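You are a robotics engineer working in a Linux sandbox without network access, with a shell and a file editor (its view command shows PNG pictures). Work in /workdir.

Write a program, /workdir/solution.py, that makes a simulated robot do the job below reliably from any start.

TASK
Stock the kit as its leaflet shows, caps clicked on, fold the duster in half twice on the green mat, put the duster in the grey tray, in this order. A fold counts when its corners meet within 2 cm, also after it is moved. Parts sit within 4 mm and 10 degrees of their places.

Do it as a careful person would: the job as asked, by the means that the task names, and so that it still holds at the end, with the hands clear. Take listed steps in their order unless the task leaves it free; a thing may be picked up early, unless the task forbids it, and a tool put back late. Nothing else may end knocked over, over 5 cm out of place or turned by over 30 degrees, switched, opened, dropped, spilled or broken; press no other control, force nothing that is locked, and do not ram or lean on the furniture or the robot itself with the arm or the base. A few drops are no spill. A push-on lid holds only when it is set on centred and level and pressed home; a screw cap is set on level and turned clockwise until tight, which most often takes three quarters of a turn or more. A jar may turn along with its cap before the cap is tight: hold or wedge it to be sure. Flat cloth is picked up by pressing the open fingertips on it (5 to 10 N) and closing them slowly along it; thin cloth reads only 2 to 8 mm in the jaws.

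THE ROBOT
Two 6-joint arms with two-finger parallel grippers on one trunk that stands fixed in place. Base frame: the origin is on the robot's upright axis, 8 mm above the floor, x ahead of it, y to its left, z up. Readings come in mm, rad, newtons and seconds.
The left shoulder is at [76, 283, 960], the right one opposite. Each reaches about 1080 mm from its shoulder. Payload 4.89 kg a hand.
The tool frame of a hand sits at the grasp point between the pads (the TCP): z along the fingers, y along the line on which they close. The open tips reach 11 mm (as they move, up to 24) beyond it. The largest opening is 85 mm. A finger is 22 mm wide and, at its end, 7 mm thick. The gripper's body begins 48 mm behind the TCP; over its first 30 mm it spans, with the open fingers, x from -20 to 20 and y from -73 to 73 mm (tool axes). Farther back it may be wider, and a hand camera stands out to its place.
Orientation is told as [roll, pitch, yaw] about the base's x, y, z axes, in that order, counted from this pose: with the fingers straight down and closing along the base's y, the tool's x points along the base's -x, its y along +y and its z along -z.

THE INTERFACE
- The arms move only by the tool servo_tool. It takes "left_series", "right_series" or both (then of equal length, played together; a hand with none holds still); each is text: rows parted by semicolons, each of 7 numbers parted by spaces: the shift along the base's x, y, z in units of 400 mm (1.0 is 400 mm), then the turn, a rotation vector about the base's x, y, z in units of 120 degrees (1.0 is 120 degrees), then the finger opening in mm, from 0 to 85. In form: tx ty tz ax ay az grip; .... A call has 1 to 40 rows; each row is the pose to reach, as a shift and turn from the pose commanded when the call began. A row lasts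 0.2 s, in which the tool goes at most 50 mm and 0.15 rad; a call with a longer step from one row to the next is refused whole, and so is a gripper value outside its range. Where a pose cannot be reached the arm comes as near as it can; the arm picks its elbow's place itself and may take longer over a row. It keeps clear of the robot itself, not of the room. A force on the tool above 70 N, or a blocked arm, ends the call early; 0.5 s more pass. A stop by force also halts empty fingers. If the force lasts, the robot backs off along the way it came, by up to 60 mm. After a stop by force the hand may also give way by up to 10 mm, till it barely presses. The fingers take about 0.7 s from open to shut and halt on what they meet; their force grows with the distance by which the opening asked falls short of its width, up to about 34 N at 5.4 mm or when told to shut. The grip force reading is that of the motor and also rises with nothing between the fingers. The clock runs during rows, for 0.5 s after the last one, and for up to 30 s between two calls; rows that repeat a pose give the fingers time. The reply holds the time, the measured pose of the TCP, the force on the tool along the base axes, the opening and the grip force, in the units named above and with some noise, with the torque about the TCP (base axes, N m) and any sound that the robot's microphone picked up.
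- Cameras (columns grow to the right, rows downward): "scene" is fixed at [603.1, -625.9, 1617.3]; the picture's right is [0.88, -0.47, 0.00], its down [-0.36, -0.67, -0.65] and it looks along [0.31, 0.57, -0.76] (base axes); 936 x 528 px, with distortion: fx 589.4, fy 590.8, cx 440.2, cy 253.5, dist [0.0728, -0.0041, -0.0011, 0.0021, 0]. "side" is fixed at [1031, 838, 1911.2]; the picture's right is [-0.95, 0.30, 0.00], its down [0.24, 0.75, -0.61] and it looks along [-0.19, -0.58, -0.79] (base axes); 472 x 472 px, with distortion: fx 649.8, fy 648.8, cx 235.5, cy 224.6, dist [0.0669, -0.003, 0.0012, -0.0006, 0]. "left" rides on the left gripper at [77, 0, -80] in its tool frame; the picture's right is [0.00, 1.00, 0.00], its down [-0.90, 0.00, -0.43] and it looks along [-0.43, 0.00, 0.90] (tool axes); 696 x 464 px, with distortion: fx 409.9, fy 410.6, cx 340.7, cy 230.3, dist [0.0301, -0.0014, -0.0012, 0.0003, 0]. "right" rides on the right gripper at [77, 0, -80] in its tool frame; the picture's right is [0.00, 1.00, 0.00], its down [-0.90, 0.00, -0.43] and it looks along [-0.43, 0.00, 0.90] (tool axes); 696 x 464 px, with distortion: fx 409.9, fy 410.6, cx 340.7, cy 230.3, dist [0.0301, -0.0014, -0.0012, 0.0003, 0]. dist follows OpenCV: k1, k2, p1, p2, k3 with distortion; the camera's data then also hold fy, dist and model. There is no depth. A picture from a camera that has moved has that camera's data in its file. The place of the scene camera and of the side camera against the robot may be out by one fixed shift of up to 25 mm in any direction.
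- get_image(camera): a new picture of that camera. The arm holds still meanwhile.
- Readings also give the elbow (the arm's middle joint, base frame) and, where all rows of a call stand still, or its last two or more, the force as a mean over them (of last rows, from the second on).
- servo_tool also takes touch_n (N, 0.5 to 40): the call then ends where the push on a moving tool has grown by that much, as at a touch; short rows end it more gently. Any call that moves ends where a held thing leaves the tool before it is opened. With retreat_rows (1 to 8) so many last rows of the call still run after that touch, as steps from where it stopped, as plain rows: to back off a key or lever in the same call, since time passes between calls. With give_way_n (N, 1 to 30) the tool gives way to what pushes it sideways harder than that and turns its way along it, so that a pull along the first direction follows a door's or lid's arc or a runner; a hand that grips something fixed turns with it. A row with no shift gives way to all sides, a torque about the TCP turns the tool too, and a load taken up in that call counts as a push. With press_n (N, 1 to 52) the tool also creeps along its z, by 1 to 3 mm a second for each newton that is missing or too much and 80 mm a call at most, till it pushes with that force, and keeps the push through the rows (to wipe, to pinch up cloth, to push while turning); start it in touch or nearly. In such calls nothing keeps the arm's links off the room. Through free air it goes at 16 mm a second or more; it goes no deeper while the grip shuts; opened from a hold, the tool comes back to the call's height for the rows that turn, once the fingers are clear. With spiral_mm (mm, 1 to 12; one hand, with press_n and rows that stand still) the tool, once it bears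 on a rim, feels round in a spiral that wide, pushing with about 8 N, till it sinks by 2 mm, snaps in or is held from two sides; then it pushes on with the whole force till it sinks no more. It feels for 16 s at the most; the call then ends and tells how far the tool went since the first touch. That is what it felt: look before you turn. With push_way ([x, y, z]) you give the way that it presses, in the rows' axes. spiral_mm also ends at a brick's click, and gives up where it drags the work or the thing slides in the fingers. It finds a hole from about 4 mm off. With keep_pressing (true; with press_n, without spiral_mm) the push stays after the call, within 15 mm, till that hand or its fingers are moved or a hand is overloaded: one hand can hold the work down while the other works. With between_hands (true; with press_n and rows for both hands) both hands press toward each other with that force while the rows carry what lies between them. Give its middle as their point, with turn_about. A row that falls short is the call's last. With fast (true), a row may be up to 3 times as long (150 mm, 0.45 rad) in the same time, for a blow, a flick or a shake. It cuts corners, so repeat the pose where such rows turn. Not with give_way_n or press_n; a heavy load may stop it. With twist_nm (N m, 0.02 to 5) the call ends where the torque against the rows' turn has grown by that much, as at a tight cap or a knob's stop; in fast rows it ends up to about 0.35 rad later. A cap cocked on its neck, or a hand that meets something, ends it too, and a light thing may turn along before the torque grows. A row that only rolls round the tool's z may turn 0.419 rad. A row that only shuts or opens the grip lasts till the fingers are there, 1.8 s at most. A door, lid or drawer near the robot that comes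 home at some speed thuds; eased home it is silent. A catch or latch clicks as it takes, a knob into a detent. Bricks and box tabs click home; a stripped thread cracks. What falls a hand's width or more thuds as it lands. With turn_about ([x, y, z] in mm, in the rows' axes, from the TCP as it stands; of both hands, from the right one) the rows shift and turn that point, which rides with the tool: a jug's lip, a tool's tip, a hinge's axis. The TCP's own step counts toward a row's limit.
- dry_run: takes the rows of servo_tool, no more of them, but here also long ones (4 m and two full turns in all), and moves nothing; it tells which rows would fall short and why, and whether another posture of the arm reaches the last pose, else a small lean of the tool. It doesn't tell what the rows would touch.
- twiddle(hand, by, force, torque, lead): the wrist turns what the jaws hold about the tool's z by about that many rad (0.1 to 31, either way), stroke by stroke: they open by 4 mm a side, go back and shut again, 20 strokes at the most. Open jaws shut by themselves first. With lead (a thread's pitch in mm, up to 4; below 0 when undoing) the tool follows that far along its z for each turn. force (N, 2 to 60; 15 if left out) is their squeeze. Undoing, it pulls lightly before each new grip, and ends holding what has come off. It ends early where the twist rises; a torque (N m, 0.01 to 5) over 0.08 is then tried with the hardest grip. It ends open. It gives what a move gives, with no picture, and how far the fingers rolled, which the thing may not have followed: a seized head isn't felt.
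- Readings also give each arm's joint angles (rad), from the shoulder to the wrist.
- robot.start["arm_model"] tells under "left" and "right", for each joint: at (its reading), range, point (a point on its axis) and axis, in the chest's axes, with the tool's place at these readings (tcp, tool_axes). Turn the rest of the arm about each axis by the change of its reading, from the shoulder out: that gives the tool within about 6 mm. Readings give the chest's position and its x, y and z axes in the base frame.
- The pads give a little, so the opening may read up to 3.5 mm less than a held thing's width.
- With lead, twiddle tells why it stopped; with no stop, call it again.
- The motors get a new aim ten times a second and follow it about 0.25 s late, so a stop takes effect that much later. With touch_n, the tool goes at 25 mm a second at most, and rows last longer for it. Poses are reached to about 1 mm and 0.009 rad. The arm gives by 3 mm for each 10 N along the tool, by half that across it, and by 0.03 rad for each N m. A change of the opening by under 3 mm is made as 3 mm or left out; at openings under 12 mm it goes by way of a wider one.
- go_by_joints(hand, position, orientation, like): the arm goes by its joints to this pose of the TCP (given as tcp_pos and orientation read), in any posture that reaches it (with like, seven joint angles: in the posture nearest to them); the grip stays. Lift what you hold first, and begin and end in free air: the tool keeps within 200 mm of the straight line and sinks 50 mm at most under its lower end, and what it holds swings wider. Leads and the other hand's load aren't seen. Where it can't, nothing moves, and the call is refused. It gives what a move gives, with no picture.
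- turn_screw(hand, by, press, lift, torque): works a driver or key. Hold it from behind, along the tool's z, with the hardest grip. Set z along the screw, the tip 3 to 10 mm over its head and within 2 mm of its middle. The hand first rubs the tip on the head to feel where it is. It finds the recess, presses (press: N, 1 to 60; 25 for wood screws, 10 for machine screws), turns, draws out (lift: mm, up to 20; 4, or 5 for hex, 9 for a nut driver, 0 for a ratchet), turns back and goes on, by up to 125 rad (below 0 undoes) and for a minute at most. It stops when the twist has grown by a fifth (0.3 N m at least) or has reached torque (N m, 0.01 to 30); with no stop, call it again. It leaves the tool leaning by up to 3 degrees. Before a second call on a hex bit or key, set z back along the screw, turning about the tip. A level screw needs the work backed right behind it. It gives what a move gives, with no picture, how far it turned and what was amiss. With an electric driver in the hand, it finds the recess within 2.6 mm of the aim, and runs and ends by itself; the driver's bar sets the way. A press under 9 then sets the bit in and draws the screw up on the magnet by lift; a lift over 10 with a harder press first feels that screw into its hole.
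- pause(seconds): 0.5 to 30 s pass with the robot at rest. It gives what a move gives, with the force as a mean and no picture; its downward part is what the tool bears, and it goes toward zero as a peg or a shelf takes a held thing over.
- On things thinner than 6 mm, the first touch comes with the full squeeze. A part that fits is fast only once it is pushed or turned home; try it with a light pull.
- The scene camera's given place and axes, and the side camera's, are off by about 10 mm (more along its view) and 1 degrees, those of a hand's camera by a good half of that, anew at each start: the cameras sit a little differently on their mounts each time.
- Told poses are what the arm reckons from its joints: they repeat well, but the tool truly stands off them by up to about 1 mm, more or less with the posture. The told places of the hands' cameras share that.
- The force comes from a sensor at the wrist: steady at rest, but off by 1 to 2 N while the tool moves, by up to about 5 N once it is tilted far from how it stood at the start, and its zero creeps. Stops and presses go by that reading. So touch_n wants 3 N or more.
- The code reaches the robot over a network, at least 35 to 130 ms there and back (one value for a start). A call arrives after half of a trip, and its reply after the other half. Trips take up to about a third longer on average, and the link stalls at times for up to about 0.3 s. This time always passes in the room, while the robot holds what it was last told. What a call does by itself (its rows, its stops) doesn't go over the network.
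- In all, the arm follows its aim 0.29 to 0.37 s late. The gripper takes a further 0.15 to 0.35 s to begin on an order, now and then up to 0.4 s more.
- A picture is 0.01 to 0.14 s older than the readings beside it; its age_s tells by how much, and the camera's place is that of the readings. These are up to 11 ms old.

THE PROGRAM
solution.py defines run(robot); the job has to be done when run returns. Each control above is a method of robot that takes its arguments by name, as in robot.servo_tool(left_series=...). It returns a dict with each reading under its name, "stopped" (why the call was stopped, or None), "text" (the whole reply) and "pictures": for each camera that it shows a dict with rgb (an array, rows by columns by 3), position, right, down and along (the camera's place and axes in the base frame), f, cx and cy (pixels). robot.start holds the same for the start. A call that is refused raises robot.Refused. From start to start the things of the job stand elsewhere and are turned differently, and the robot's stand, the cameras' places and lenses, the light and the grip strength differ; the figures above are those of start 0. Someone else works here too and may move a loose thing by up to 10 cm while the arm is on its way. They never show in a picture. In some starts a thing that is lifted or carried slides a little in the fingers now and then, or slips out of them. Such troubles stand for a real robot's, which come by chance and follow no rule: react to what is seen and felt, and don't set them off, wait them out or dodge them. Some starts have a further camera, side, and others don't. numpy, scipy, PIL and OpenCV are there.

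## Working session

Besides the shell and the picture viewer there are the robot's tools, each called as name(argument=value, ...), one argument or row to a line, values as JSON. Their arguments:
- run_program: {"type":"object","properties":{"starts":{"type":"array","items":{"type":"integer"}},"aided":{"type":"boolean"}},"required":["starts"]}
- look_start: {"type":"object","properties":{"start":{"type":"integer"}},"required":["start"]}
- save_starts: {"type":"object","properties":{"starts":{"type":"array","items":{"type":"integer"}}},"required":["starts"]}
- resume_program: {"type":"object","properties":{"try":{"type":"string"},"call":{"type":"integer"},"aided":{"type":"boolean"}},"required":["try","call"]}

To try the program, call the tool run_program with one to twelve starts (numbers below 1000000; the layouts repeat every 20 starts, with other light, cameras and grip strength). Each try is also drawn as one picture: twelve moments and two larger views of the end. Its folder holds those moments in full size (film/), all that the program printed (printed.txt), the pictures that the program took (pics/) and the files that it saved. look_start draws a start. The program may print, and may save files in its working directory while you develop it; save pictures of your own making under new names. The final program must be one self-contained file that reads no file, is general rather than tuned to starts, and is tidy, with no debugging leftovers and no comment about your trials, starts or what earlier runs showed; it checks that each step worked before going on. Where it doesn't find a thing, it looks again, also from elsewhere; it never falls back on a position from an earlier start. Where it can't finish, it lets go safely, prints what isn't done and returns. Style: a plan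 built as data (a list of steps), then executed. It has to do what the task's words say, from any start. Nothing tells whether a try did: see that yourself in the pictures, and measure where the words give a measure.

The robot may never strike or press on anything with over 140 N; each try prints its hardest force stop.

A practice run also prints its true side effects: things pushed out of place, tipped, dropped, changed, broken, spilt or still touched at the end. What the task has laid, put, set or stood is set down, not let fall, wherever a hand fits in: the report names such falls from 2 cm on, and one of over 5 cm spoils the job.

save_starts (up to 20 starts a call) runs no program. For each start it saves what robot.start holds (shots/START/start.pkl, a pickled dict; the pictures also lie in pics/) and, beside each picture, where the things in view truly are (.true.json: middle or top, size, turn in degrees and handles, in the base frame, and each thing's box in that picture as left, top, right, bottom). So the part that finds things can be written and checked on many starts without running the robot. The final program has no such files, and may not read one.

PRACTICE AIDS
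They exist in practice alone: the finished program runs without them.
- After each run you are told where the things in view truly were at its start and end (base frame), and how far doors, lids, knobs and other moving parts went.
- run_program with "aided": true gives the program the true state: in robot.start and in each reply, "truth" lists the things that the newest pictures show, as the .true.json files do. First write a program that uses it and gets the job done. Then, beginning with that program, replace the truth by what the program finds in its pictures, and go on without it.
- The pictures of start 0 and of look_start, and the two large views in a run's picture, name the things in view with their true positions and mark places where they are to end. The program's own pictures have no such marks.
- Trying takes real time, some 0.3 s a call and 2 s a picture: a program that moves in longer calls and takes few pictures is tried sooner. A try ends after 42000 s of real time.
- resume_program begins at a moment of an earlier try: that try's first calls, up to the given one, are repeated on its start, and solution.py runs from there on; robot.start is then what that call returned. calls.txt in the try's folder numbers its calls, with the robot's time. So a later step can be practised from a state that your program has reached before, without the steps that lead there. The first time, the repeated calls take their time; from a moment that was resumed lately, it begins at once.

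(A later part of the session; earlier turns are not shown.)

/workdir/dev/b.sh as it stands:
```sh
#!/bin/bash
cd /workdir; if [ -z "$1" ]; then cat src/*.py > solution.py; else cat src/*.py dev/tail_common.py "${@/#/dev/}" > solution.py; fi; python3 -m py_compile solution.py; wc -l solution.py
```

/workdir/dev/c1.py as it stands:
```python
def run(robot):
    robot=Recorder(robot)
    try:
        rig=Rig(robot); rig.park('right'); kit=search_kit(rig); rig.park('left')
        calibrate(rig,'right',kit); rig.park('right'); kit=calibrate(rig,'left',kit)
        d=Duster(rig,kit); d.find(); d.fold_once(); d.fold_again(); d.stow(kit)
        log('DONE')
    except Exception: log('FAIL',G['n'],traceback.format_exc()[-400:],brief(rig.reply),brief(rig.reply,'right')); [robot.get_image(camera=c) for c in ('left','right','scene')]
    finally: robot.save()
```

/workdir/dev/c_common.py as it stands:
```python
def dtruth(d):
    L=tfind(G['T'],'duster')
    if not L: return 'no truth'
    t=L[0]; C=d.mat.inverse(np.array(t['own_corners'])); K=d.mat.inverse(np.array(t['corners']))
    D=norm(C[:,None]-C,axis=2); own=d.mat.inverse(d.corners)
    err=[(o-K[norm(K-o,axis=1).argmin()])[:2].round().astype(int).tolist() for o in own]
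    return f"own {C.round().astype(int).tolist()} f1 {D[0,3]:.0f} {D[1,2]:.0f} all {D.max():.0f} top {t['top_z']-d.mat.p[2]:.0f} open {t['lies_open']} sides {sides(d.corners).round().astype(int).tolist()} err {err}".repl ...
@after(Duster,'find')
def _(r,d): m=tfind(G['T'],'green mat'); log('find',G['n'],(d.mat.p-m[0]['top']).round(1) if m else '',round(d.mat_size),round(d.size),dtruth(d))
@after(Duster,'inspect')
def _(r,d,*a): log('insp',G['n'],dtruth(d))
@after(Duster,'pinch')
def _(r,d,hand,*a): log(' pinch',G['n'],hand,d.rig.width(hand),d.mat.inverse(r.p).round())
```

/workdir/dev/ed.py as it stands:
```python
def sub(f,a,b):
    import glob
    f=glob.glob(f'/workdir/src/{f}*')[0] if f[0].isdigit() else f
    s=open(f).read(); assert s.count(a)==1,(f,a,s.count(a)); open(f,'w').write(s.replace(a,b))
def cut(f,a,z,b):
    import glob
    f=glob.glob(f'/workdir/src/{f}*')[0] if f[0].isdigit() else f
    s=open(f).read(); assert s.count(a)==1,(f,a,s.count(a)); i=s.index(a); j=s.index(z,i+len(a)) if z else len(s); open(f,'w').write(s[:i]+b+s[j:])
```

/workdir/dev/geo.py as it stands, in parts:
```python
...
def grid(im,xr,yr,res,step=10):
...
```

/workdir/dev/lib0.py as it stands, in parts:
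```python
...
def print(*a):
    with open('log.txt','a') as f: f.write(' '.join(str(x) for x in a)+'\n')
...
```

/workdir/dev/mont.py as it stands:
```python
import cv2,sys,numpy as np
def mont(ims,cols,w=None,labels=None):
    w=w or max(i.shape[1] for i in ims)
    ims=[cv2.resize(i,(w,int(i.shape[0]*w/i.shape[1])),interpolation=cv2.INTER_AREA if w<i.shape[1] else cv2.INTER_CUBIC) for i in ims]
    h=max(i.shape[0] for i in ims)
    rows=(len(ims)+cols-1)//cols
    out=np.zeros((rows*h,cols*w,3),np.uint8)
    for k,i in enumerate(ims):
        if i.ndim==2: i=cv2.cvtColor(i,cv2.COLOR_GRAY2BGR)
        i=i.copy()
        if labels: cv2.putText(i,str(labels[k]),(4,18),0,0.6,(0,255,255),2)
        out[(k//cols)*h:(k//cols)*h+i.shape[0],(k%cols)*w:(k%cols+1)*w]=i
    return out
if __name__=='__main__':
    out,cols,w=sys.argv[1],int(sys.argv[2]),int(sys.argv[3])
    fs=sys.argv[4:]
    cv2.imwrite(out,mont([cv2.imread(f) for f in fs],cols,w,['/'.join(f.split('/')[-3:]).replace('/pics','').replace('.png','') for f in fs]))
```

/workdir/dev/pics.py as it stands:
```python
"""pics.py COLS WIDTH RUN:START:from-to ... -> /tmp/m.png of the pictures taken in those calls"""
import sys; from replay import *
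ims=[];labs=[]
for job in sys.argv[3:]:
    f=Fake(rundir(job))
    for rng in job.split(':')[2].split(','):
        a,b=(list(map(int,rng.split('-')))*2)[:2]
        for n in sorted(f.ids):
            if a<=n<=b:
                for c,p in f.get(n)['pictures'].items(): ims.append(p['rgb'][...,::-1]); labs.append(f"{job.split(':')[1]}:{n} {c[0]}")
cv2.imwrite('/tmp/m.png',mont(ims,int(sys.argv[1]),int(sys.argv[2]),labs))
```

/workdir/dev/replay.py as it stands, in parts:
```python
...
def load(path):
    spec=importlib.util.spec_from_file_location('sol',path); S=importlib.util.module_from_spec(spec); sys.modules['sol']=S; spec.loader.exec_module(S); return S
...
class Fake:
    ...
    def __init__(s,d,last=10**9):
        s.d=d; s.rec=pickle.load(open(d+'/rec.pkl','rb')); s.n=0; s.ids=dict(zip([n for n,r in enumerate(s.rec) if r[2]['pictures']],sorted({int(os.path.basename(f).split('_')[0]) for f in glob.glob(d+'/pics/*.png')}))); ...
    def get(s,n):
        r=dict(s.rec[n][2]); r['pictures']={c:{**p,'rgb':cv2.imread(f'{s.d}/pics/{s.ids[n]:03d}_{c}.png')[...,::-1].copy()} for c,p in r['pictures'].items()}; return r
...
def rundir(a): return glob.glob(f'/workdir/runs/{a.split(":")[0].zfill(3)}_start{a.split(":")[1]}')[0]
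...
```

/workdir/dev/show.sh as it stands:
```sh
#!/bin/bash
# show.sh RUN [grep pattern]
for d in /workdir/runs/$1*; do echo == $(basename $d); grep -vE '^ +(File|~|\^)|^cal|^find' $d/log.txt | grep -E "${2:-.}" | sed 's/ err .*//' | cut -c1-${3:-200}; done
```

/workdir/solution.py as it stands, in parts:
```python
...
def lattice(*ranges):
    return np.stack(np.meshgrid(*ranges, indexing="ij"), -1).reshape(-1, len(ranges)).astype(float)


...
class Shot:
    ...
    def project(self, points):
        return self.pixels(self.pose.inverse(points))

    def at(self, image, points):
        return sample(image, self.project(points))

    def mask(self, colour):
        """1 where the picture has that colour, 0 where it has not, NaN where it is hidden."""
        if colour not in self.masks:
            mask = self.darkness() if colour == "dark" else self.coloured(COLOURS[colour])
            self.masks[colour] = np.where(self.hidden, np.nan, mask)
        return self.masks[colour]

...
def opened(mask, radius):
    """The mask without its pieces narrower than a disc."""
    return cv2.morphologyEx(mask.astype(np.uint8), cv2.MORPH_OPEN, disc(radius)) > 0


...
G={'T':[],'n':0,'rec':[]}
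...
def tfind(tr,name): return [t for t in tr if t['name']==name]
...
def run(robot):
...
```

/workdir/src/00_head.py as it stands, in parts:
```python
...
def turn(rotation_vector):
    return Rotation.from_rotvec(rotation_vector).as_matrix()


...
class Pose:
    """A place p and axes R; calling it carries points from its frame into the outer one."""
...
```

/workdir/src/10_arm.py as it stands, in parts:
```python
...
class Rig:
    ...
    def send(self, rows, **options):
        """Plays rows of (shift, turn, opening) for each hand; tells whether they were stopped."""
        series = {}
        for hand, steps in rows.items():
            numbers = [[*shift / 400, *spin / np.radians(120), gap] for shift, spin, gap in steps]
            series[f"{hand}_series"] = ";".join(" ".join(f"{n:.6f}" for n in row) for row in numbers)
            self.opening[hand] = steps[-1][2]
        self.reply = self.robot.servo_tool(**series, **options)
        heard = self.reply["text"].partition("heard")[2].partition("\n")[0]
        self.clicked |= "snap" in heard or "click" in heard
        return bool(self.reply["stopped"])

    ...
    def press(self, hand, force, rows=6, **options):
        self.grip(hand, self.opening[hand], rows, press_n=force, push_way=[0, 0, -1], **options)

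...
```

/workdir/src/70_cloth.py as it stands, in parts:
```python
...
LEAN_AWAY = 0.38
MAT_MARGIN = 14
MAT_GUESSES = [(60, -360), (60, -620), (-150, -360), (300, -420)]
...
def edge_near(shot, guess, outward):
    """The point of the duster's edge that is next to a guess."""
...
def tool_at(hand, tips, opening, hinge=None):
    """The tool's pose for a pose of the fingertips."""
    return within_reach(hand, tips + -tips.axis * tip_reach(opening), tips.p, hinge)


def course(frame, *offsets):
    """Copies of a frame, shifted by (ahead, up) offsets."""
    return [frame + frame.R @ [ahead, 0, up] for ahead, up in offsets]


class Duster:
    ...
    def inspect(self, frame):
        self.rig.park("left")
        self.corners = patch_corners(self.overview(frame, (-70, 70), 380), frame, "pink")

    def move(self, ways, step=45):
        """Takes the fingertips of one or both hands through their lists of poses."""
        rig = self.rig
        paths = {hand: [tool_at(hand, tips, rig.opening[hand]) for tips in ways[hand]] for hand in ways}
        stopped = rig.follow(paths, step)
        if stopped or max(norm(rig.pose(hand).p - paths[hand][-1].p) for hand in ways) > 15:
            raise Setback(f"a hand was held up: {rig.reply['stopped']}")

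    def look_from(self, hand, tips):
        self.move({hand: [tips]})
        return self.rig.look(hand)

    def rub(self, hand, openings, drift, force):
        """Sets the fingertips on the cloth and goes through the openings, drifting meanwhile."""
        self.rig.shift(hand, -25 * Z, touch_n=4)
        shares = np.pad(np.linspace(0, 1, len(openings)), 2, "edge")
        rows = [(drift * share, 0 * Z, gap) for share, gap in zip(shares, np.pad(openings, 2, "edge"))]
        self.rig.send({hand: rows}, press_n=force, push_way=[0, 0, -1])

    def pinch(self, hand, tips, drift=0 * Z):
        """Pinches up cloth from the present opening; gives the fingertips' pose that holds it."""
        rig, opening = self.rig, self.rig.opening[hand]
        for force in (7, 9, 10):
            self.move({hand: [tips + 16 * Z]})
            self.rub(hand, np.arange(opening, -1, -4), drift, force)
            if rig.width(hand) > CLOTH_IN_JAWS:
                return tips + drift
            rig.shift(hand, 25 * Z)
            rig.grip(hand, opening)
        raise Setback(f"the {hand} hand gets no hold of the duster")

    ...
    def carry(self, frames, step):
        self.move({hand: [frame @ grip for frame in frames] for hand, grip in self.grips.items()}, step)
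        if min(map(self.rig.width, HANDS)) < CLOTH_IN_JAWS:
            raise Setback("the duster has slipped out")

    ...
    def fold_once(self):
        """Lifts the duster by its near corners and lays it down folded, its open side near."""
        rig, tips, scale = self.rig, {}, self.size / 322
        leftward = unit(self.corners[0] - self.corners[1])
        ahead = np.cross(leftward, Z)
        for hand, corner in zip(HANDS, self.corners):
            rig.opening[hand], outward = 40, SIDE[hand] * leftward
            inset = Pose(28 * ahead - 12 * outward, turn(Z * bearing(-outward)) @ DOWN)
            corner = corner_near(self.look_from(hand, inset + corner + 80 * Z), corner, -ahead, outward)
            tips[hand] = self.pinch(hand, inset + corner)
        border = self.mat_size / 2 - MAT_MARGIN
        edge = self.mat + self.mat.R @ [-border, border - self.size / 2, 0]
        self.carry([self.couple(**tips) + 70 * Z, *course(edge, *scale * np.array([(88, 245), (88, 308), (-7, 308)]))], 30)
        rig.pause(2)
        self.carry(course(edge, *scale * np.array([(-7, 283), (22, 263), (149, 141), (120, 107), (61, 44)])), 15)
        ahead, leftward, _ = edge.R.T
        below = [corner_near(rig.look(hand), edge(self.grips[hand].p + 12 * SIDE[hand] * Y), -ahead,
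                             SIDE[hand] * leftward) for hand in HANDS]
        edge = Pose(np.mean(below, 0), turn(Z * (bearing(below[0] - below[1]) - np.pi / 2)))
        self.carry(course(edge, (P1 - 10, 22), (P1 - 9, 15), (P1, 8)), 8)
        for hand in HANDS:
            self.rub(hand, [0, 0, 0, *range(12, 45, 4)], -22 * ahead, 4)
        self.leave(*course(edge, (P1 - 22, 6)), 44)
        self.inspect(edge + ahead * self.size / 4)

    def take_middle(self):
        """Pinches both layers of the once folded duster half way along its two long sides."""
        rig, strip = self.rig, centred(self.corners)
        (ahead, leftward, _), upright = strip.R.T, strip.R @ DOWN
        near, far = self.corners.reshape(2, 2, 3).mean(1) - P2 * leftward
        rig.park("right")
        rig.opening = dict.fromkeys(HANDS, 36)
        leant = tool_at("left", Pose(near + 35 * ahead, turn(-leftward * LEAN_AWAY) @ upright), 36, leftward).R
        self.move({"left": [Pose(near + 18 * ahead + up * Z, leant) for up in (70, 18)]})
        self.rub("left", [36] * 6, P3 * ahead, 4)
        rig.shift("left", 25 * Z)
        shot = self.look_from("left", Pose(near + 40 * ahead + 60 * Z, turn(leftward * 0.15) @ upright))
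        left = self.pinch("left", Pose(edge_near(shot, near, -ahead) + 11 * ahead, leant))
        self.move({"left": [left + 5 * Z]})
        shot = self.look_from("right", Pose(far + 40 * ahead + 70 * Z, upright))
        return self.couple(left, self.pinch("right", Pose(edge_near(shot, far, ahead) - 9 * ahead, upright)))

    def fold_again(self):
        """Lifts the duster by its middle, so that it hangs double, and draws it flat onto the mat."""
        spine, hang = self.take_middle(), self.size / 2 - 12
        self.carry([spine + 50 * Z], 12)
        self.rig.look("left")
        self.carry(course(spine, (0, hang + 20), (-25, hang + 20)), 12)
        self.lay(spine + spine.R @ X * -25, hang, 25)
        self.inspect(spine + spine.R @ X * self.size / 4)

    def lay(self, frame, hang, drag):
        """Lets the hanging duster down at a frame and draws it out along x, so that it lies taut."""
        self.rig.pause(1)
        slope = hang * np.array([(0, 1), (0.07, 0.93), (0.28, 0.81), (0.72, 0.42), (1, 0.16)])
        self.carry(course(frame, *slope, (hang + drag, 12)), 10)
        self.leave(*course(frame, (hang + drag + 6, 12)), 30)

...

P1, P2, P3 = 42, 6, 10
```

View /tmp/m.png

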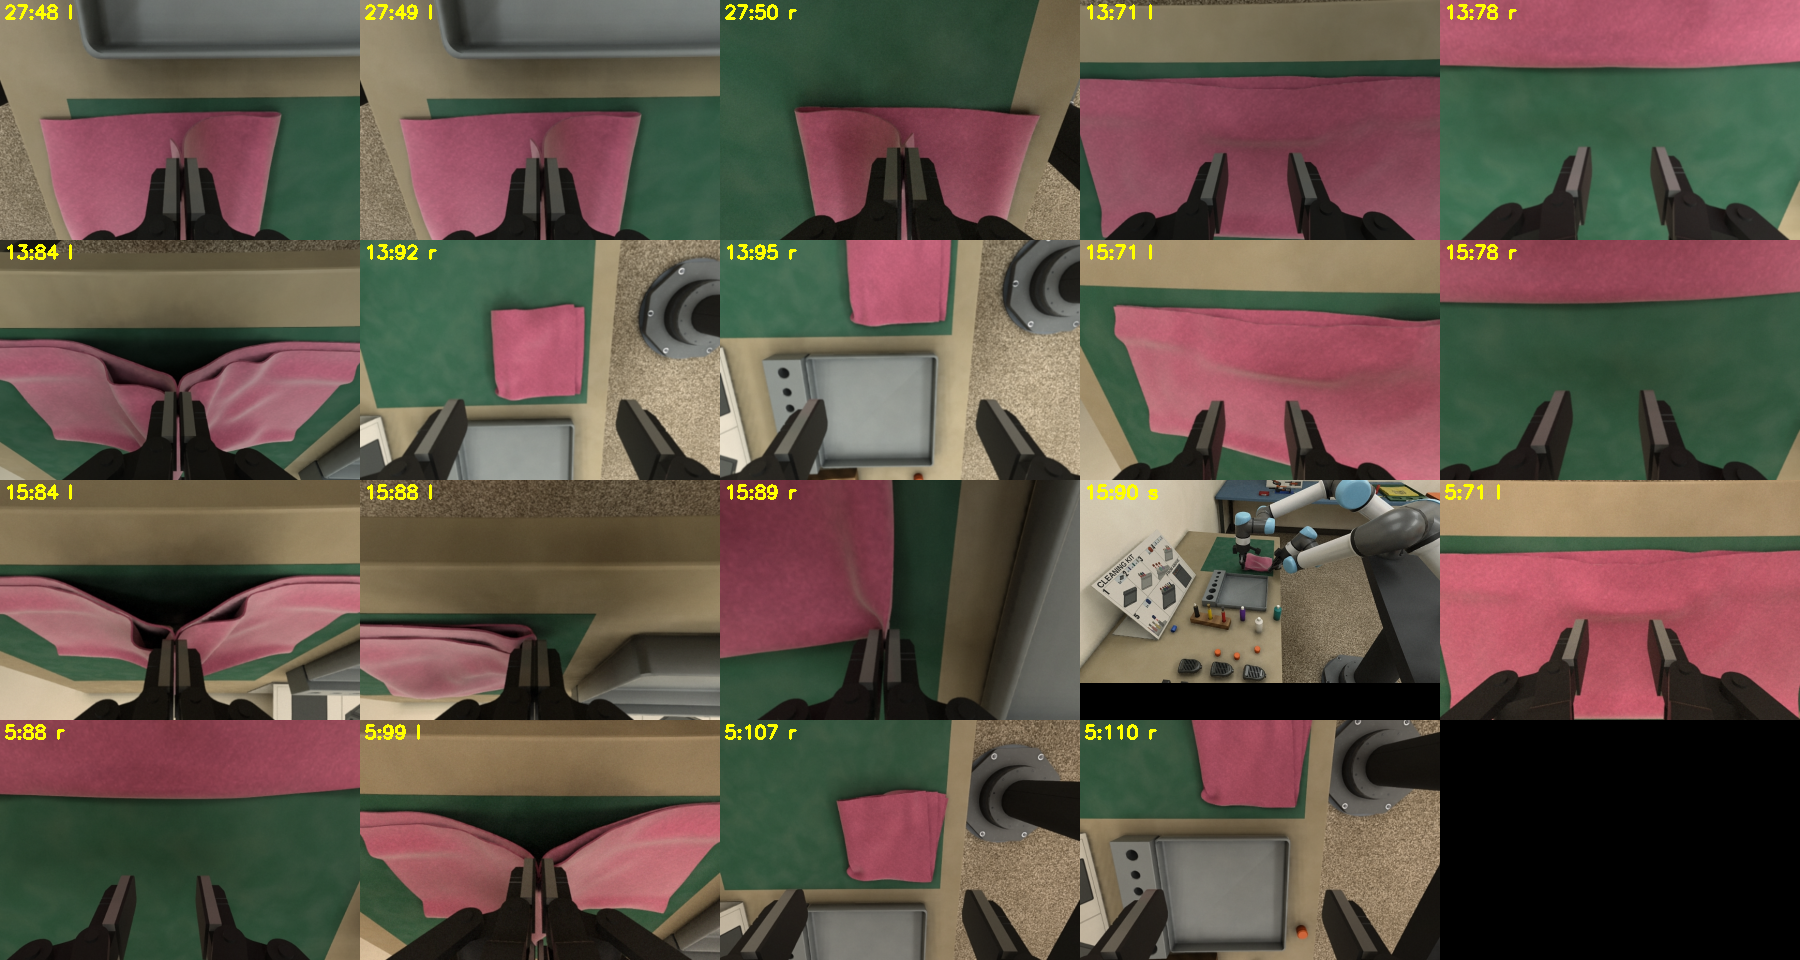

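```bash
cd /workdir/dev && cat > calls.py <<'E'
import sys; from replay import *
for job in sys.argv[1:]:
    rec=pickle.load(open(rundir(job)+'/rec.pkl','rb')); print(job)
    for rng in job.split(':')[2].split(','):
      a,b=(list(map(int,rng.split('-')))*2)[:2]
      for n in range(a,min(b+1,len(rec))):
        name,kw,r=rec[n]
        if name!='servo_tool': continue
        print(n,r['time_s'],{k:v for k,v in kw.items() if k.endswith('_n') or 'spiral' in k} or '',*(f"{h[0]}{kw[h+'_series'].count(';')+1} {r[h+'_tcp_pos']} F{r[h+'_ft_force']} w{r[h+'_gripper_width']}".replace(', ',',') for h in ('left','right') if h+'_series' in kw),(r['stopped'] or '')[:32])
E
python3 calls.py 31:27:36-46 31:5:72-96 31:18:73-75 31:10:73-74,80-81; python3 - <<'E'
from replay import *
rec=pickle.load(open(rundir('31:27')+'/rec.pkl','rb'))
for n in (43,44,45,46): print(n,[t['own_corners'] for t in rec[n][2].get('truth',[]) if t['name']=='duster'])
rec=pickle.load(open(rundir('31:10')+'/rec.pkl','rb'))
for n in (43,44,45,46): print(n,rec[n][2]['left_tcp_pos'],[t['own_corners'] for t in rec[n][2].get('truth',[]) if t['name']=='duster'])
E
```

```text
31:27:36-46
36 60.2 {'touch_n': 4} l1 [465.0,-93.3,766.3] F[0.3,1.0,1.9] w40.5 stopped in row 1 (left hand): th
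37 69.1 {'press_n': 7} l15 [465.2,-93.6,767.6] F[0.2,-0.4,6.7] w3.7 
38 72.8  r15 [467.2,-395.4,843.8] F[0.7,-0.2,0.0] w40.5 
41 75.0  r2 [465.0,-396.8,779.4] F[0.7,-0.7,-0.9] w40.5 
42 76.6 {'touch_n': 4} r1 [465.0,-397.0,765.5] F[1.3,-0.5,1.8] w40.5 stopped in row 1 (right hand): t
43 82.1 {'press_n': 7} r15 [466.1,-397.1,767.3] F[2.0,-2.2,4.7] w2.3 
44 86.1  l17 [435.1,-12.8,1071.4] F[-0.1,1.0,0.5] w2.3 r17 [384.8,-314.6,1070.3] F[1.2,-1.0,-0.3] w2.3 
46 94.6  l26 [502.1,-24.7,809.3] F[0.0,0.5,0.8] w2.3 r26 [451.9,-326.2,809.8] F[0.8,-0.4,-0.1] w2.3 
31:5:72-96
72 157.0  l5 [491.7,41.2,771.2] F[0.2,-0.5,-0.4] w36.4 
73 158.5 {'touch_n': 4} l1 [491.0,41.4,761.0] F[-0.5,0.5,1.9] w36.4 stopped in row 1 (left hand): th
74 171.6 {'press_n': 7} l14 [491.0,42.0,760.7] F[-3.9,2.5,7.4] w0.0 
75 172.6  l1 [492.0,41.8,783.9] F[0.3,0.2,-0.6] w0.0 
76 174.2  l1 [492.2,41.7,784.3] F[0.1,0.0,-0.8] w36.0 
77 175.3  l1 [492.4,41.5,771.4] F[0.0,0.4,-0.6] w36.0 
78 176.9 {'touch_n': 4} l1 [492.5,41.2,761.2] F[-0.7,0.2,1.2] w36.0 stopped in row 1 (left hand): th
79 186.1 {'press_n': 9} l14 [491.8,40.6,760.8] F[-2.5,-0.2,9.3] w0.0 
80 187.1  l1 [492.0,41.6,781.5] F[0.2,0.1,-1.1] w0.0 stopped in row 1 (left hand): th
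81 188.7  l1 [492.0,41.5,781.7] F[0.0,0.3,-1.1] w36.0 
82 189.8  l1 [492.1,41.4,771.2] F[-0.7,0.0,-0.1] w36.0 
83 191.4 {'touch_n': 4} l1 [492.1,41.6,760.5] F[-0.8,1.5,1.9] w36.0 stopped in row 1 (left hand): th
84 197.2 {'press_n': 10} l14 [492.2,41.4,760.9] F[-2.8,-0.4,9.5] w3.2 
85 198.2  l1 [492.0,41.3,760.9] F[-2.7,0.0,9.9] w3.2 
86 202.4  r16 [690.7,88.2,826.6] F[-0.2,-0.2,-0.3] w36.0 
89 205.0  r2 [646.8,77.7,773.3] F[0.6,-0.4,0.3] w36.0 
90 206.7 {'touch_n': 4} r1 [646.7,77.2,760.0] F[0.3,-1.0,1.7] w36.0 stopped in row 1 (right hand): t
91 215.4 {'press_n': 7} r14 [647.5,77.6,760.5] F[-1.4,-1.9,8.2] w0.0 
92 216.5  r1 [646.8,76.8,781.6] F[0.0,0.0,-0.1] w0.0 stopped in row 1 (right hand): t
93 218.1  r1 [646.9,76.9,781.9] F[0.3,-0.5,-0.3] w36.0 
94 219.1  r1 [646.2,77.6,772.6] F[-0.4,-0.3,0.7] w36.0 
95 220.8 {'touch_n': 4} r1 [645.9,77.3,759.9] F[-0.3,-0.2,1.6] w36.0 stopped in row 1 (right hand): t
96 226.4 {'press_n': 9} r14 [647.7,76.6,761.2] F[1.5,-3.4,8.3] w6.8 
31:18:73-75
73 148.2 {'touch_n': 4} l1 [449.6,-29.9,771.6] F[-0.8,0.0,2.0] w36.3 stopped in row 1 (left hand): th
74 151.5 {'press_n': 7} l14 [449.5,-29.3,772.7] F[-0.1,-0.1,2.2] w14.5 stopped in row 8 (left hand): th
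75 153.3  l1 [449.7,-29.1,772.8] F[0.7,0.4,2.9] w5.6 
31:10:73-74,80-81
73 149.4 {'touch_n': 4} l1 [508.4,-373.5,772.9] F[-0.5,-0.2,1.8] w35.7 stopped in row 1 (left hand): th
74 153.8 {'press_n': 7} l14 [509.6,-373.8,773.9] F[0.7,1.2,8.2] w3.3 
80 162.8 {'touch_n': 4} r1 [661.9,-409.2,770.2] F[-0.9,-0.2,2.8] w36.3 stopped in row 1 (right hand): t
81 167.6 {'press_n': 7} r14 [662.3,-408.3,771.2] F[0.3,0.4,7.4] w6.9 
43 [[[450.0, -81.0, 742.0], [452.0, -406.0, 742.0], [761.0, -401.0, 742.0], [756.0, -79.0, 742.0]]]
44 [[[431.0, 0.0, 1033.0], [377.0, -323.0, 1033.0], [355.0, -317.0, 753.0], [413.0, 3.0, 755.0]]]
45 [[[431.0, 0.0, 1033.0], [377.0, -323.0, 1033.0], [380.0, -322.0, 751.0], [442.0, -2.0, 754.0]]]
46 [[[498.0, -11.0, 771.0], [445.0, -335.0, 772.0], [384.0, -323.0, 743.0], [433.0, -5.0, 743.0]]]
43 [571.5, -292.3, 771.9] [[[560.0, -279.0, 746.0], [533.0, -604.0, 746.0], [839.0, -624.0, 746.0], [863.0, -301.0, 746.0]]]
44 [537.0, -220.7, 1074.8] [[[534.0, -207.0, 1037.0], [466.0, -528.0, 1035.0], [450.0, -524.0, 756.0], [516.0, -204.0, 759.0]]]
45 [537.4, -220.6, 1074.9] [[[534.0, -207.0, 1037.0], [466.0, -528.0, 1036.0], [475.0, -528.0, 755.0], [545.0, -209.0, 758.0]]]
46 [602.4, -234.3, 812.8] [[[599.0, -221.0, 775.0], [533.0, -542.0, 774.0], [480.0, -531.0, 746.0], [546.0, -211.0, 746.0]]]
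```

```bash
cd /workdir/dev && grep -hE '^(find|cal)' ../runs/031_start{27,5}/log.txt | cut -c1-200; python3 pics.py 3 560 31:27:28-31,48; python3 - <<'E'
from replay import *
rec=pickle.load(open(rundir('31:5')+'/rec.pkl','rb'))
for n in (37,74,75,79,80,84): print(n,rec[n][2]['left_gripper_force'],rec[n][2]['left_gripper_width'],[l for l in rec[n][2]['text'].split('\n') if not l.startswith(('left','right','chest','time_s'))])
E
```

```text
cal right [598.13 137.2  739.9 ] [-3.09  2.22 12.06  4.78  1.46 -2.02] [1.03 1.   1.08] [ 0.13 -1.8  -1.1 ] -0.2
cal left [598.31 139.01 741.06] [-1.62 -2.96 11.13  5.11 -1.65  7.29] [1.06 1.02 1.05] [0.31 0.01 0.06] -0.2
find 31 [-2.8 -0.7  0.1] 412 321 own [[-186,118,2],[-132,-205,1],[197,-136,1],[145,160,1]] f1 333 335 all 459 top 25 open 0.97 sides [324,333,297,328] err [[1,-2],[1,1],[-2,1],[-4,-3]]
cal right [542.78 397.21 733.29] [ 5.77 -3.59 -0.14  5.05  9.52 -2.13] [1.02 1.04 1.12] [ 0.78  0.21 -0.71] -0.5
cal left [541.4  396.67 733.69] [-0.31  6.35 -4.14  8.13 -0.83 -3.13] [1.02 1.08 1.19] [-0.6  -0.33 -0.31] -0.4
find 31 [-0.9 -2.2 -0.3] 413 321 own [[-189,116,2],[-124,-205,1],[202,-125,1],[140,169,1]] f1 334 336 all 460 top 23 open 0.97 sides [324,332,299,328] err [[3,-2],[1,1],[-3,-1],[-2,-3]]
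37 20.5 2.4 []
74 31.1 0.0 []
75 31.4 0.0 []
79 15.3 0.0 []
80 15.7 0.0 ['stopped in row 1 (left hand): the held thing left the tool; the commanded pose is now the measured one']
84 38.5 3.2 []
```

View /tmp/m.png

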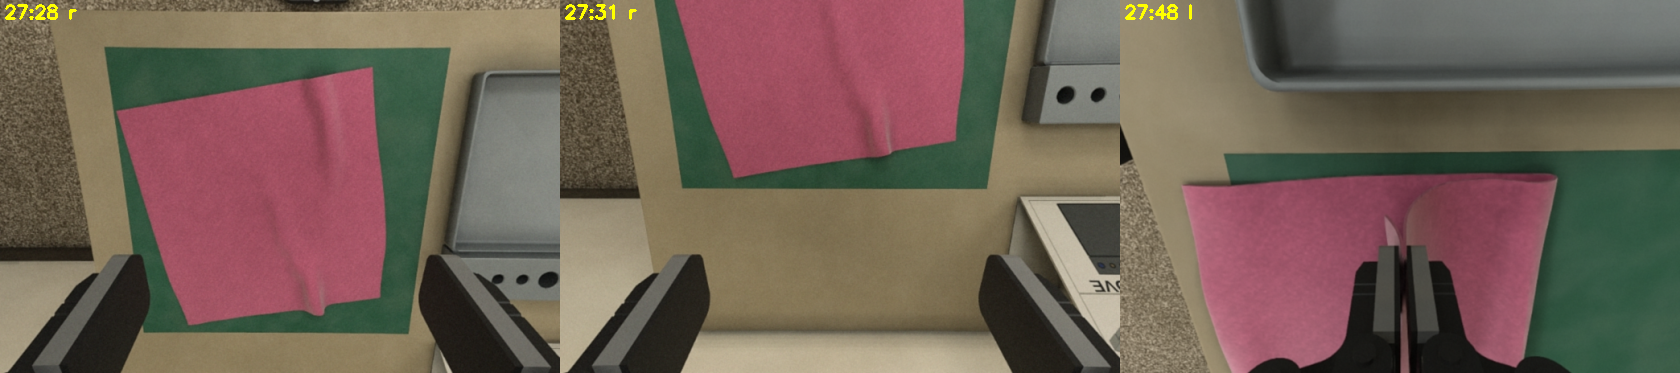

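```bash
cd /workdir/dev && python3 - <<'E'
from replay import *
for job in ('31:27','31:10'):
    d=rundir(job); S=load(d+'/solution.py'); S.G['replay']=True; S.log=lambda *a:None
    old=S.corner_near
    def new(shot,guess,o,s):
        if S.G['n']>=48:
            span=np.arange(-90,91); ways=np.array([o,s]); grid=S.lattice(span,span); pink=shot.at(shot.mask('pink'),guess+grid@ways+3*S.Z)>.5
            C=np.array(S.tfind(S.G['T'],'duster')[0]['own_corners'])
            print(job,S.G['n'],guess,grid[pink].max(0),grid[S.opened(pink.reshape(181,-1),3).ravel()].max(0),((C[2:]-guess)@ways.T).round().tolist(),shot.project(C[3]),shot.project(guess))
        return old(shot,guess,o,s)
    S.corner_near=new
    try: S.run(Fake(d,50))
    except End: pass
E
```

```text
31:27 48 [444.06  -2.34 741.06] [41.  4.] [41.  4.] [[7.0, -326.0], [10.0, -4.0]] [152.29 239.21] [180.97 225.88]
31:10 48 [ 546.26 -210.11  744.68] [3. 4.] [3. 4.] [[-2.0, -328.0], [0.0, -1.0]] [188.18 229.84] [189.09 226.31]
31:10 50 [ 477.57 -531.8   744.68] [1. 2.] [1. 2.] [[-2.0, -1.0], [0.0, -328.0]] [426.24 627.93] [493.25 208.28]
```

```bash
cd /workdir/dev && python3 - <<'E'
from ed import *
sub('70','MAT_MARGIN = 14','MAT_MARGIN = 10')
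sub('70','''            self.rub(hand, np.arange(opening, -1, -4), drift, force)
''','''            self.rub(hand, [*range(opening, 11, -4), 0], drift, force)
''')
sub('70','''        self.rig.send({hand: rows}, press_n=force, push_way=[0, 0, -1])
''','''        if self.rig.send({hand: rows}, press_n=force, push_way=[0, 0, -1]):
            self.rig.press(hand, force, 3)
''')
sub('70','''        shares = np.pad(np.linspace(0, 1, len(openings)), 2, "edge")
        rows = [(drift * share, 0 * Z, gap) for share, gap in zip(shares, np.pad(openings, 2, "edge"))]
''','''        rows = [(drift * abs(gap - openings[0]) / np.ptp(openings), 0 * Z, gap)
                for gap in np.pad(openings, 2, "edge")]
''')
sub('70','[(88, 245), (88, 308), (-7, 308)]))], 30)','[(80, 245), (60, 308)]))], 30)\n        self.carry(course(edge, (-35, 308 * scale)), 10)')
sub('70','[(-7, 283), (22, 263), (149, 141), (120, 107), (61, 44)]','[(-35, 299), (15, 286), (55, 260), (158, 137), (124, 105), (61, 44)]')
sub('70','[0, 0, 0, *range(12, 45, 4)]','[0, *range(12, 45, 4)]')
cut('70','''        leant = tool_at("left"''','''        shot = self.look_from("right", Pose(far''','''        shot = self.look_from("left", Pose(near + 40 * ahead + 60 * Z, turn(leftward * 0.15) @ upright))
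        near = edge_near(shot, near, -ahead) + P3 * ahead
        leant = [tool_at("left", Pose(near, turn(-leftward * lean) @ upright), 36, leftward).R
                 for lean in (0.14, LEAN_AWAY)]
        left = Pose(self.pinch("left", Pose(near, leant[0])).p, leant[1])
        self.move({"left": [left + 7 * Z]})
''')
sub('70','''(0, hang + 20), (-25, hang + 20)), 12)
        self.lay(spine + spine.R @ X * -25, hang, 25)
        self.inspect(spine + spine.R @ X * self.size / 4)''','''(0, hang + 20), (-25, hang + 20)), 12)
        self.lay(spine + spine.R @ X * -25, hang, 25)
        self.inspect(Pose(spine(X * self.size / 4), self.mat.R))''')
sub('70','[(0, 1), (0.07, 0.93), (0.28, 0.81), (0.72, 0.42), (1, 0.16)]','[(0, 1.1), (0.2, 1), (0.42, 0.83), (0.8, 0.42), (1.03, 0.16)]')
sub('70','P1, P2, P3 = 42, 6, 10','P1, P2, P3 = 43, 7, 10')
E
./b.sh c_common.py c1.py
```

```text
1493 solution.py
```

run_program(
  starts=[5,15,18,13,27],
  aided=true,
)

```text
start 5: the program ran to its end; ended at 268 s after 119 calls; force stops 0; side effects: none; picture: runs/032_start5/film.png
truly, at the start (base frame, mm): contact cleaner bottle middle [393.0, 719.0, 774.0], turned 56.0 degrees; screen cleaner bottle middle [656.0, 662.0, 774.0], turned -172.0 degrees; swab tube middle [569.0, 651.0, 774.0], turned 145.0 degrees; soft brush middle [552.0, 573.0, 792.0], turned -75.0 degrees; brass brush middle [610.0, 588.0, 792.0], turned -75.0 degrees; contact pen middle [668.0, 604.0, 789.0], turned -75.0 degrees; bottle cap middle [373.0, 446.0, 743.0], turned 172.0 degrees; bottle cap middle [611.0, 733.0, 743.0], turned 28.0 degrees; bottle cap middle [478.0, 615.0, 743.0], turned -98.0 degrees; pen cap middle [445.0, 561.0, 743.0], turned 56.0 degrees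; duster middle [699.0, 55.0, 736.0], its own corners [[478.0, 130.0, 736.0], [616.0, -167.0, 735.0], [915.0, -14.0, 735.0], [786.0, 258.0, 735.0]], 97% lying open; green mat top [690.0, 63.0, 734.0], turned -76.0 degrees; grey tray top [542.0, 397.0, 738.0], turned -76.0 degrees; brush holder middle [610.0, 588.0, 748.0], turned -75.0 degrees; cleaning kit middle [574.0, 405.0, 754.0], turned -76.0 degrees; small microphone middle [357.0, 779.0, 749.0], turned -79.0 degrees
truly, at the end (base frame, mm): contact cleaner bottle middle [393.0, 719.0, 774.0], turned 56.0 degrees; screen cleaner bottle middle [656.0, 662.0, 774.0], turned -172.0 degrees; swab tube middle [569.0, 651.0, 774.0], turned 145.0 degrees; soft brush middle [569.0, 576.0, 792.0], turned -74.0 degrees; brass brush middle [626.0, 592.0, 792.0], turned -75.0 degrees; contact pen middle [685.0, 608.0, 789.0], turned -75.0 degrees; bottle cap middle [373.0, 446.0, 743.0], turned 172.0 degrees; bottle cap middle [611.0, 733.0, 743.0], turned 28.0 degrees; bottle cap middle [478.0, 615.0, 743.0], turned -98.0 degrees; pen cap middle [445.0, 561.0, 743.0], turned 56.0 degrees; duster middle [550.0, 394.0, 749.0], its own corners [[483.0, 410.0, 739.0], [462.0, 423.0, 741.0], [456.0, 451.0, 739.0], [469.0, 400.0, 746.0]], 23% lying open; green mat top [690.0, 63.0, 734.0], turned -76.0 degrees; grey tray top [542.0, 397.0, 738.0], turned -76.0 degrees; cleaning kit middle [574.0, 405.0, 754.0], turned -76.0 degrees; brush holder middle [627.0, 592.0, 748.0], turned -74.0 degrees; cleaning kit leaflet middle [850.0, 560.0, 867.0], turned -76.0 degrees

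start 15: the program ran to its end; ended at 270 s after 119 calls; force stops 0; side effects: none; picture: runs/032_start15/film.png
truly, at the start (base frame, mm): contact cleaner bottle middle [660.0, 254.0, 767.0], turned -4.0 degrees; screen cleaner bottle middle [595.0, 168.0, 767.0], turned -52.0 degrees; swab tube middle [739.0, 215.0, 767.0], turned 67.0 degrees; soft brush middle [807.0, 264.0, 785.0], turned -89.0 degrees; brass brush middle [867.0, 266.0, 785.0], turned -89.0 degrees; contact pen middle [927.0, 267.0, 782.0], turned -89.0 degrees; bottle cap middle [644.0, 346.0, 736.0], turned 113.0 degrees; bottle cap middle [711.0, 392.0, 736.0], turned 151.0 degrees; bottle cap middle [785.0, 397.0, 736.0], turned -122.0 degrees; pen cap middle [999.0, 341.0, 736.0], turned -83.0 degrees; duster middle [907.0, -286.0, 729.0], its own corners [[698.0, -183.0, 729.0], [795.0, -496.0, 728.0], [1112.0, -384.0, 728.0], [1020.0, -97.0, 728.0]], 96% lying open; green mat top [896.0, -303.0, 727.0], turned -82.0 degrees; grey tray top [780.0, 44.0, 731.0], turned -82.0 degrees; small microphone middle [632.0, 442.0, 742.0], turned -85.0 degrees; spare battery pack middle [600.0, 559.0, 770.0], turned -82.0 degrees; cleaning kit middle [812.0, 49.0, 747.0], turned -82.0 degrees
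truly, at the end (base frame, mm): contact cleaner bottle middle [660.0, 254.0, 767.0], turned -4.0 degrees; screen cleaner bottle middle [595.0, 168.0, 767.0], turned -52.0 degrees; swab tube middle [739.0, 215.0, 767.0], turned 67.0 degrees; soft brush middle [807.0, 264.0, 785.0], turned -89.0 degrees; brass brush middle [867.0, 266.0, 785.0], turned -89.0 degrees; contact pen middle [927.0, 267.0, 782.0], turned -89.0 degrees; bottle cap middle [644.0, 346.0, 736.0], turned 113.0 degrees; bottle cap middle [711.0, 392.0, 736.0], turned 151.0 degrees; bottle cap middle [785.0, 397.0, 736.0], turned -122.0 degrees; pen cap middle [999.0, 341.0, 736.0], turned -83.0 degrees; duster middle [780.0, 39.0, 735.0], its own corners [[689.0, 94.0, 732.0], [681.0, 97.0, 737.0], [680.0, 89.0, 735.0], [682.0, 91.0, 733.0]], 26% lying open; green mat top [896.0, -303.0, 727.0], turned -82.0 degrees; grey tray top [780.0, 44.0, 731.0], turned -82.0 degrees; cleaning kit middle [812.0, 49.0, 747.0], turned -82.0 degrees; spare battery pack middle [651.0, 566.0, 770.0], turned -82.0 degrees; brush holder middle [867.0, 266.0, 741.0], turned -89.0 degrees

start 18: the program ran to its end; ended at 263 s after 119 calls; force stops 0; side effects: none; picture: runs/032_start18/film.png
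truly, at the start (base frame, mm): contact cleaner bottle middle [480.0, 579.0, 784.0], turned 156.0 degrees; screen cleaner bottle middle [450.0, 515.0, 784.0], turned 2.0 degrees; swab tube middle [609.0, 621.0, 784.0], turned -115.0 degrees; soft brush middle [535.0, 520.0, 802.0], turned -93.0 degrees; brass brush middle [595.0, 517.0, 802.0], turned -93.0 degrees; contact pen middle [655.0, 514.0, 799.0], turned -93.0 degrees; bottle cap middle [356.0, 443.0, 753.0], turned 29.0 degrees; bottle cap middle [484.0, 643.0, 753.0], turned -59.0 degrees; bottle cap middle [719.0, 586.0, 753.0], turned 130.0 degrees; pen cap middle [746.0, 483.0, 753.0], turned 56.0 degrees; duster middle [649.0, -11.0, 746.0], its own corners [[436.0, 83.0, 746.0], [546.0, -225.0, 745.0], [858.0, -100.0, 745.0], [755.0, 183.0, 745.0]], 96% lying open; green mat top [645.0, -25.0, 744.0], turned -81.0 degrees; grey tray top [522.0, 319.0, 748.0], turned -81.0 degrees; brush holder middle [595.0, 517.0, 758.0], turned -93.0 degrees; small microphone middle [475.0, 732.0, 759.0], turned -79.0 degrees; small microphone middle [586.0, 751.0, 759.0], turned -77.0 degrees
truly, at the end (base frame, mm): contact cleaner bottle middle [480.0, 579.0, 784.0], turned 156.0 degrees; screen cleaner bottle middle [450.0, 515.0, 784.0], turned 2.0 degrees; swab tube middle [609.0, 621.0, 784.0], turned -115.0 degrees; soft brush middle [547.0, 525.0, 802.0], turned -93.0 degrees; brass brush middle [602.0, 518.0, 802.0], turned -93.0 degrees; contact pen middle [662.0, 514.0, 799.0], turned -93.0 degrees; bottle cap middle [356.0, 443.0, 753.0], turned 29.0 degrees; bottle cap middle [484.0, 643.0, 753.0], turned -59.0 degrees; bottle cap middle [719.0, 586.0, 753.0], turned 130.0 degrees; pen cap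 middle [746.0, 483.0, 753.0], turned 56.0 degrees; duster middle [517.0, 297.0, 762.0], its own corners [[443.0, 367.0, 749.0], [435.0, 367.0, 765.0], [459.0, 260.0, 761.0], [450.0, 229.0, 749.0]], 23% lying open; green mat top [645.0, -25.0, 744.0], turned -81.0 degrees; grey tray top [522.0, 319.0, 748.0], turned -81.0 degrees; cleaning kit middle [553.0, 325.0, 764.0], turned -81.0 degrees; brush holder middle [602.0, 518.0, 758.0], turned -93.0 degrees; small microphone middle [475.0, 732.0, 759.0], turned -79.0 degrees

start 13: the program ran to its end; ended at 259 s after 119 calls; force stops 0; side effects: none; picture: runs/032_start13/film.png
truly, at the start (base frame, mm): contact cleaner bottle middle [957.0, 414.0, 766.0], turned 115.0 degrees; screen cleaner bottle middle [807.0, 367.0, 766.0], turned -23.0 degrees; swab tube middle [1098.0, 319.0, 766.0], turned -154.0 degrees; soft brush middle [945.0, 252.0, 784.0], turned -97.0 degrees; brass brush middle [1004.0, 245.0, 784.0], turned -97.0 degrees; contact pen middle [1064.0, 237.0, 781.0], turned -97.0 degrees; bottle cap middle [914.0, 328.0, 735.0], turned 20.0 degrees; bottle cap middle [781.0, 437.0, 735.0], turned 105.0 degrees; bottle cap middle [789.0, 284.0, 735.0], turned -23.0 degrees; pen cap middle [1016.0, 309.0, 735.0], turned -173.0 degrees; duster middle [845.0, -266.0, 728.0], its own corners [[677.0, -105.0, 728.0], [675.0, -432.0, 727.0], [1011.0, -421.0, 728.0], [1010.0, -119.0, 727.0]], 97% lying open; green mat top [846.0, -266.0, 727.0], turned -100.0 degrees; grey tray top [846.0, 100.0, 730.0], turned -100.0 degrees; small microphone middle [831.0, 525.0, 741.0], turned -103.0 degrees; spare battery pack middle [837.0, 645.0, 769.0], turned -100.0 degrees
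truly, at the end (base frame, mm): contact cleaner bottle middle [957.0, 414.0, 766.0], turned 115.0 degrees; screen cleaner bottle middle [807.0, 367.0, 766.0], turned -23.0 degrees; swab tube middle [1098.0, 319.0, 766.0], turned -154.0 degrees; soft brush middle [945.0, 252.0, 784.0], turned -97.0 degrees; brass brush middle [1004.0, 245.0, 784.0], turned -97.0 degrees; contact pen middle [1064.0, 237.0, 781.0], turned -97.0 degrees; bottle cap middle [914.0, 328.0, 735.0], turned 20.0 degrees; bottle cap middle [781.0, 437.0, 735.0], turned 105.0 degrees; bottle cap middle [789.0, 284.0, 735.0], turned -23.0 degrees; pen cap middle [1016.0, 309.0, 735.0], turned -173.0 degrees; duster middle [847.0, 105.0, 735.0], its own corners [[780.0, 196.0, 741.0], [793.0, 177.0, 750.0], [789.0, 187.0, 750.0], [781.0, 192.0, 731.0]], 27% lying open; green mat top [846.0, -266.0, 727.0], turned -100.0 degrees; grey tray top [846.0, 100.0, 730.0], turned -100.0 degrees; cleaning kit middle [877.0, 94.0, 746.0], turned -100.0 degrees; brush holder middle [1004.0, 245.0, 740.0], turned -97.0 degrees; cleaning kit leaflet middle [1221.0, 108.0, 859.0], turned -101.0 degrees

start 27: the program ran to its end; ended at 252 s after 119 calls; force stops 0; side effects: none; picture: runs/032_start27/film.png
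truly, at the start (base frame, mm): contact cleaner bottle middle [684.0, 344.0, 781.0], turned -180.0 degrees; screen cleaner bottle middle [877.0, 428.0, 781.0], turned -48.0 degrees; swab tube middle [793.0, 368.0, 781.0], turned 138.0 degrees; soft brush middle [706.0, 282.0, 799.0], turned -99.0 degrees; brass brush middle [765.0, 273.0, 799.0], turned -99.0 degrees; contact pen middle [824.0, 263.0, 796.0], turned -99.0 degrees; bottle cap middle [630.0, 354.0, 750.0], turned 55.0 degrees; bottle cap middle [723.0, 391.0, 750.0], turned -125.0 degrees; bottle cap middle [550.0, 418.0, 750.0], turned -56.0 degrees; pen cap middle [858.0, 322.0, 750.0], turned -59.0 degrees; duster middle [606.0, -241.0, 743.0], its own corners [[437.0, -81.0, 743.0], [438.0, -408.0, 742.0], [773.0, -394.0, 742.0], [770.0, -93.0, 742.0]], 97% lying open; green mat top [604.0, -227.0, 741.0], turned -99.0 degrees; grey tray top [598.0, 139.0, 745.0], turned -99.0 degrees; small microphone middle [577.0, 563.0, 756.0], turned -102.0 degrees; small microphone middle [687.0, 545.0, 756.0], turned -97.0 degrees; brush holder middle [765.0, 273.0, 755.0], turned -99.0 degrees
truly, at the end (base frame, mm): contact cleaner bottle middle [684.0, 344.0, 781.0], turned -180.0 degrees; screen cleaner bottle middle [877.0, 428.0, 781.0], turned -48.0 degrees; swab tube middle [793.0, 368.0, 781.0], turned 138.0 degrees; soft brush middle [706.0, 282.0, 799.0], turned -99.0 degrees; brass brush middle [765.0, 273.0, 799.0], turned -99.0 degrees; contact pen middle [824.0, 263.0, 796.0], turned -99.0 degrees; bottle cap middle [630.0, 354.0, 750.0], turned 55.0 degrees; bottle cap middle [723.0, 391.0, 750.0], turned -125.0 degrees; bottle cap middle [550.0, 418.0, 750.0], turned -56.0 degrees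; pen cap middle [858.0, 322.0, 750.0], turned -59.0 degrees; duster middle [580.0, 118.0, 761.0], its own corners [[512.0, 210.0, 746.0], [548.0, 224.0, 763.0], [491.0, 50.0, 751.0], [470.0, 43.0, 761.0]], 25% lying open; green mat top [604.0, -227.0, 741.0], turned -99.0 degrees; grey tray top [598.0, 139.0, 745.0], turned -99.0 degrees; cleaning kit middle [630.0, 133.0, 761.0], turned -99.0 degrees; brush holder middle [765.0, 273.0, 755.0], turned -99.0 degrees; small microphone middle [577.0, 563.0, 756.0], turned -102.0 degrees
```

```bash
cd /workdir && dev/show.sh 032
```

```text
== 032_start13
 pinch 37 left 2.8 [-163.  122.    0.]
 pinch 43 right 2.4 [-110. -176.    0.]
insp 64 own [[-215,200,3],[-219,-129,3],[-218,-128,1],[-212,200,1]] f1 4 2 all 329 top 21 open 0.5 sides [324,161,334,161]
 pinch 71 left 3.5 [-214.   28.    0.]
 pinch 78 right 1.8 [-67.  26.   0.]
insp 92 own [[-234,32,1],[-211,36,10],[-226,38,5],[-225,13,1]] f1 21 17 all 28 top 29 open 0.25 sides [171,167,140,161]
 pinch 99 left 7.3 [-199.  157.    0.]
 pinch 106 right 7.3 [-70. 139.   0.]
insp 119 own [[-144,443,15],[-127,427,24],[-133,436,24],[-142,439,5]] f1 11 11 all 27 top 25 open 0.27 sides [164,173,170,160]
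DONE
== 032_start15
 pinch 37 left 4.1 [-148.  139.    0.]
 pinch 43 right 3.5 [-101. -161.    0.]
insp 64 own [[-212,201,4],[-212,-129,3],[-214,-126,2],[-206,202,2]] f1 7 3 all 330 top 14 open 0.49 sides [324,162,336,162]
 pinch 71 left 4.1 [-211.   31.    0.]
 pinch 78 right 4.3 [-63.  27.   0.]
insp 92 own [[-221,34,2],[-213,23,7],[-214,26,6],[-215,26,3]] f1 10 3 all 14 top 17 open 0.26 sides [165,164,168,165]
 pinch 99 left 9.7 [-195.  154.    0.]
 pinch 106 right 3.5 [-74. 150.   0.]
insp 119 own [[-147,422,6],[-155,426,11],[-157,418,9],[-155,420,7]] f1 8 8 all 11 top 21 open 0.26 sides [172,167,164,167]
DONE
== 032_start18
 pinch 37 left 2.6 [-157.  134.    0.]
 pinch 43 right 2.6 [-104. -164.    0.]
insp 64 own [[-215,201,3],[-221,-127,2],[-222,-126,1],[-207,203,1]] f1 8 2 all 330 top 24 open 0.5 sides [324,162,332,165]
 pinch 71 left 2.3 [-214.   30.    0.]
 pinch 78 right 2.3 [-72.  25.   0.]
insp 92 own [[-234,46,1],[-227,61,7],[-223,56,5],[-230,33,1]] f1 13 6 all 29 top 29 open 0.26 sides [175,162,153,152]
 pinch 99 left 10.6 [-192.  173.    0.]
 pinch 106 right 3.6 [-67. 152.   0.]
insp 119 own [[-135,421,5],[-143,422,21],[-137,312,17],[-151,283,5]] f1 138 110 all 140 top 36 open 0.23 sides [158,176,140,140]
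DONE
== 032_start27
 pinch 37 left 3.7 [-155.  111.    0.]
 pinch 43 right 2.8 [-107. -189.    0.]
insp 64 own [[-213,202,3],[-219,-129,2],[-222,-127,1],[-209,203,1]] f1 4 4 all 332 top 13 open 0.5 sides [326,162,336,162]
 pinch 71 left 6.0 [-213.   29.    0.]
 pinch 78 right 7.1 [-67.  26.   0.]
insp 92 own [[-221,24,1],[-214,45,11],[-214,44,7],[-222,22,2]] f1 2 4 all 25 top 31 open 0.26 sides [167,162,158,153]
 pinch 99 left 9.9 [-196.  159.    0.]
 pinch 106 right 3.9 [-64. 151.   0.]
insp 119 own [[-158,418,5],[-125,437,22],[-153,256,10],[-173,246,20]] f1 173 183 all 197 top 49 open 0.25 sides [177,187,153,169]
DONE
== 032_start5
 pinch 37 left 2.7 [-159.  109.    0.]
 pinch 43 right 2.7 [ -98. -189.    0.]
insp 64 own [[-212,203,3],[-219,-124,3],[-220,-126,1],[-212,203,1]] f1 2 3 all 329 top 24 open 0.5 sides [326,161,333,159]
 pinch 71 left 2.4 [-215.   32.    0.]
 pinch 78 right 2.0 [-72.  26.   0.]
insp 92 own [[-195,43,1],[-209,26,19],[-236,37,8],[-222,28,1]] f1 31 31 all 43 top 32 open 0.25 sides [148,172,152,155]
 pinch 99 left 6.5 [-204.  145.    0.]
 pinch 106 right 3.6 [-90. 141.   0.]
insp 119 own [[-119,387,5],[-137,404,7],[-136,433,5],[-135,380,12]] f1 19 29 all 53 top 36 open 0.23 sides [167,166,140,140]
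DONE
```

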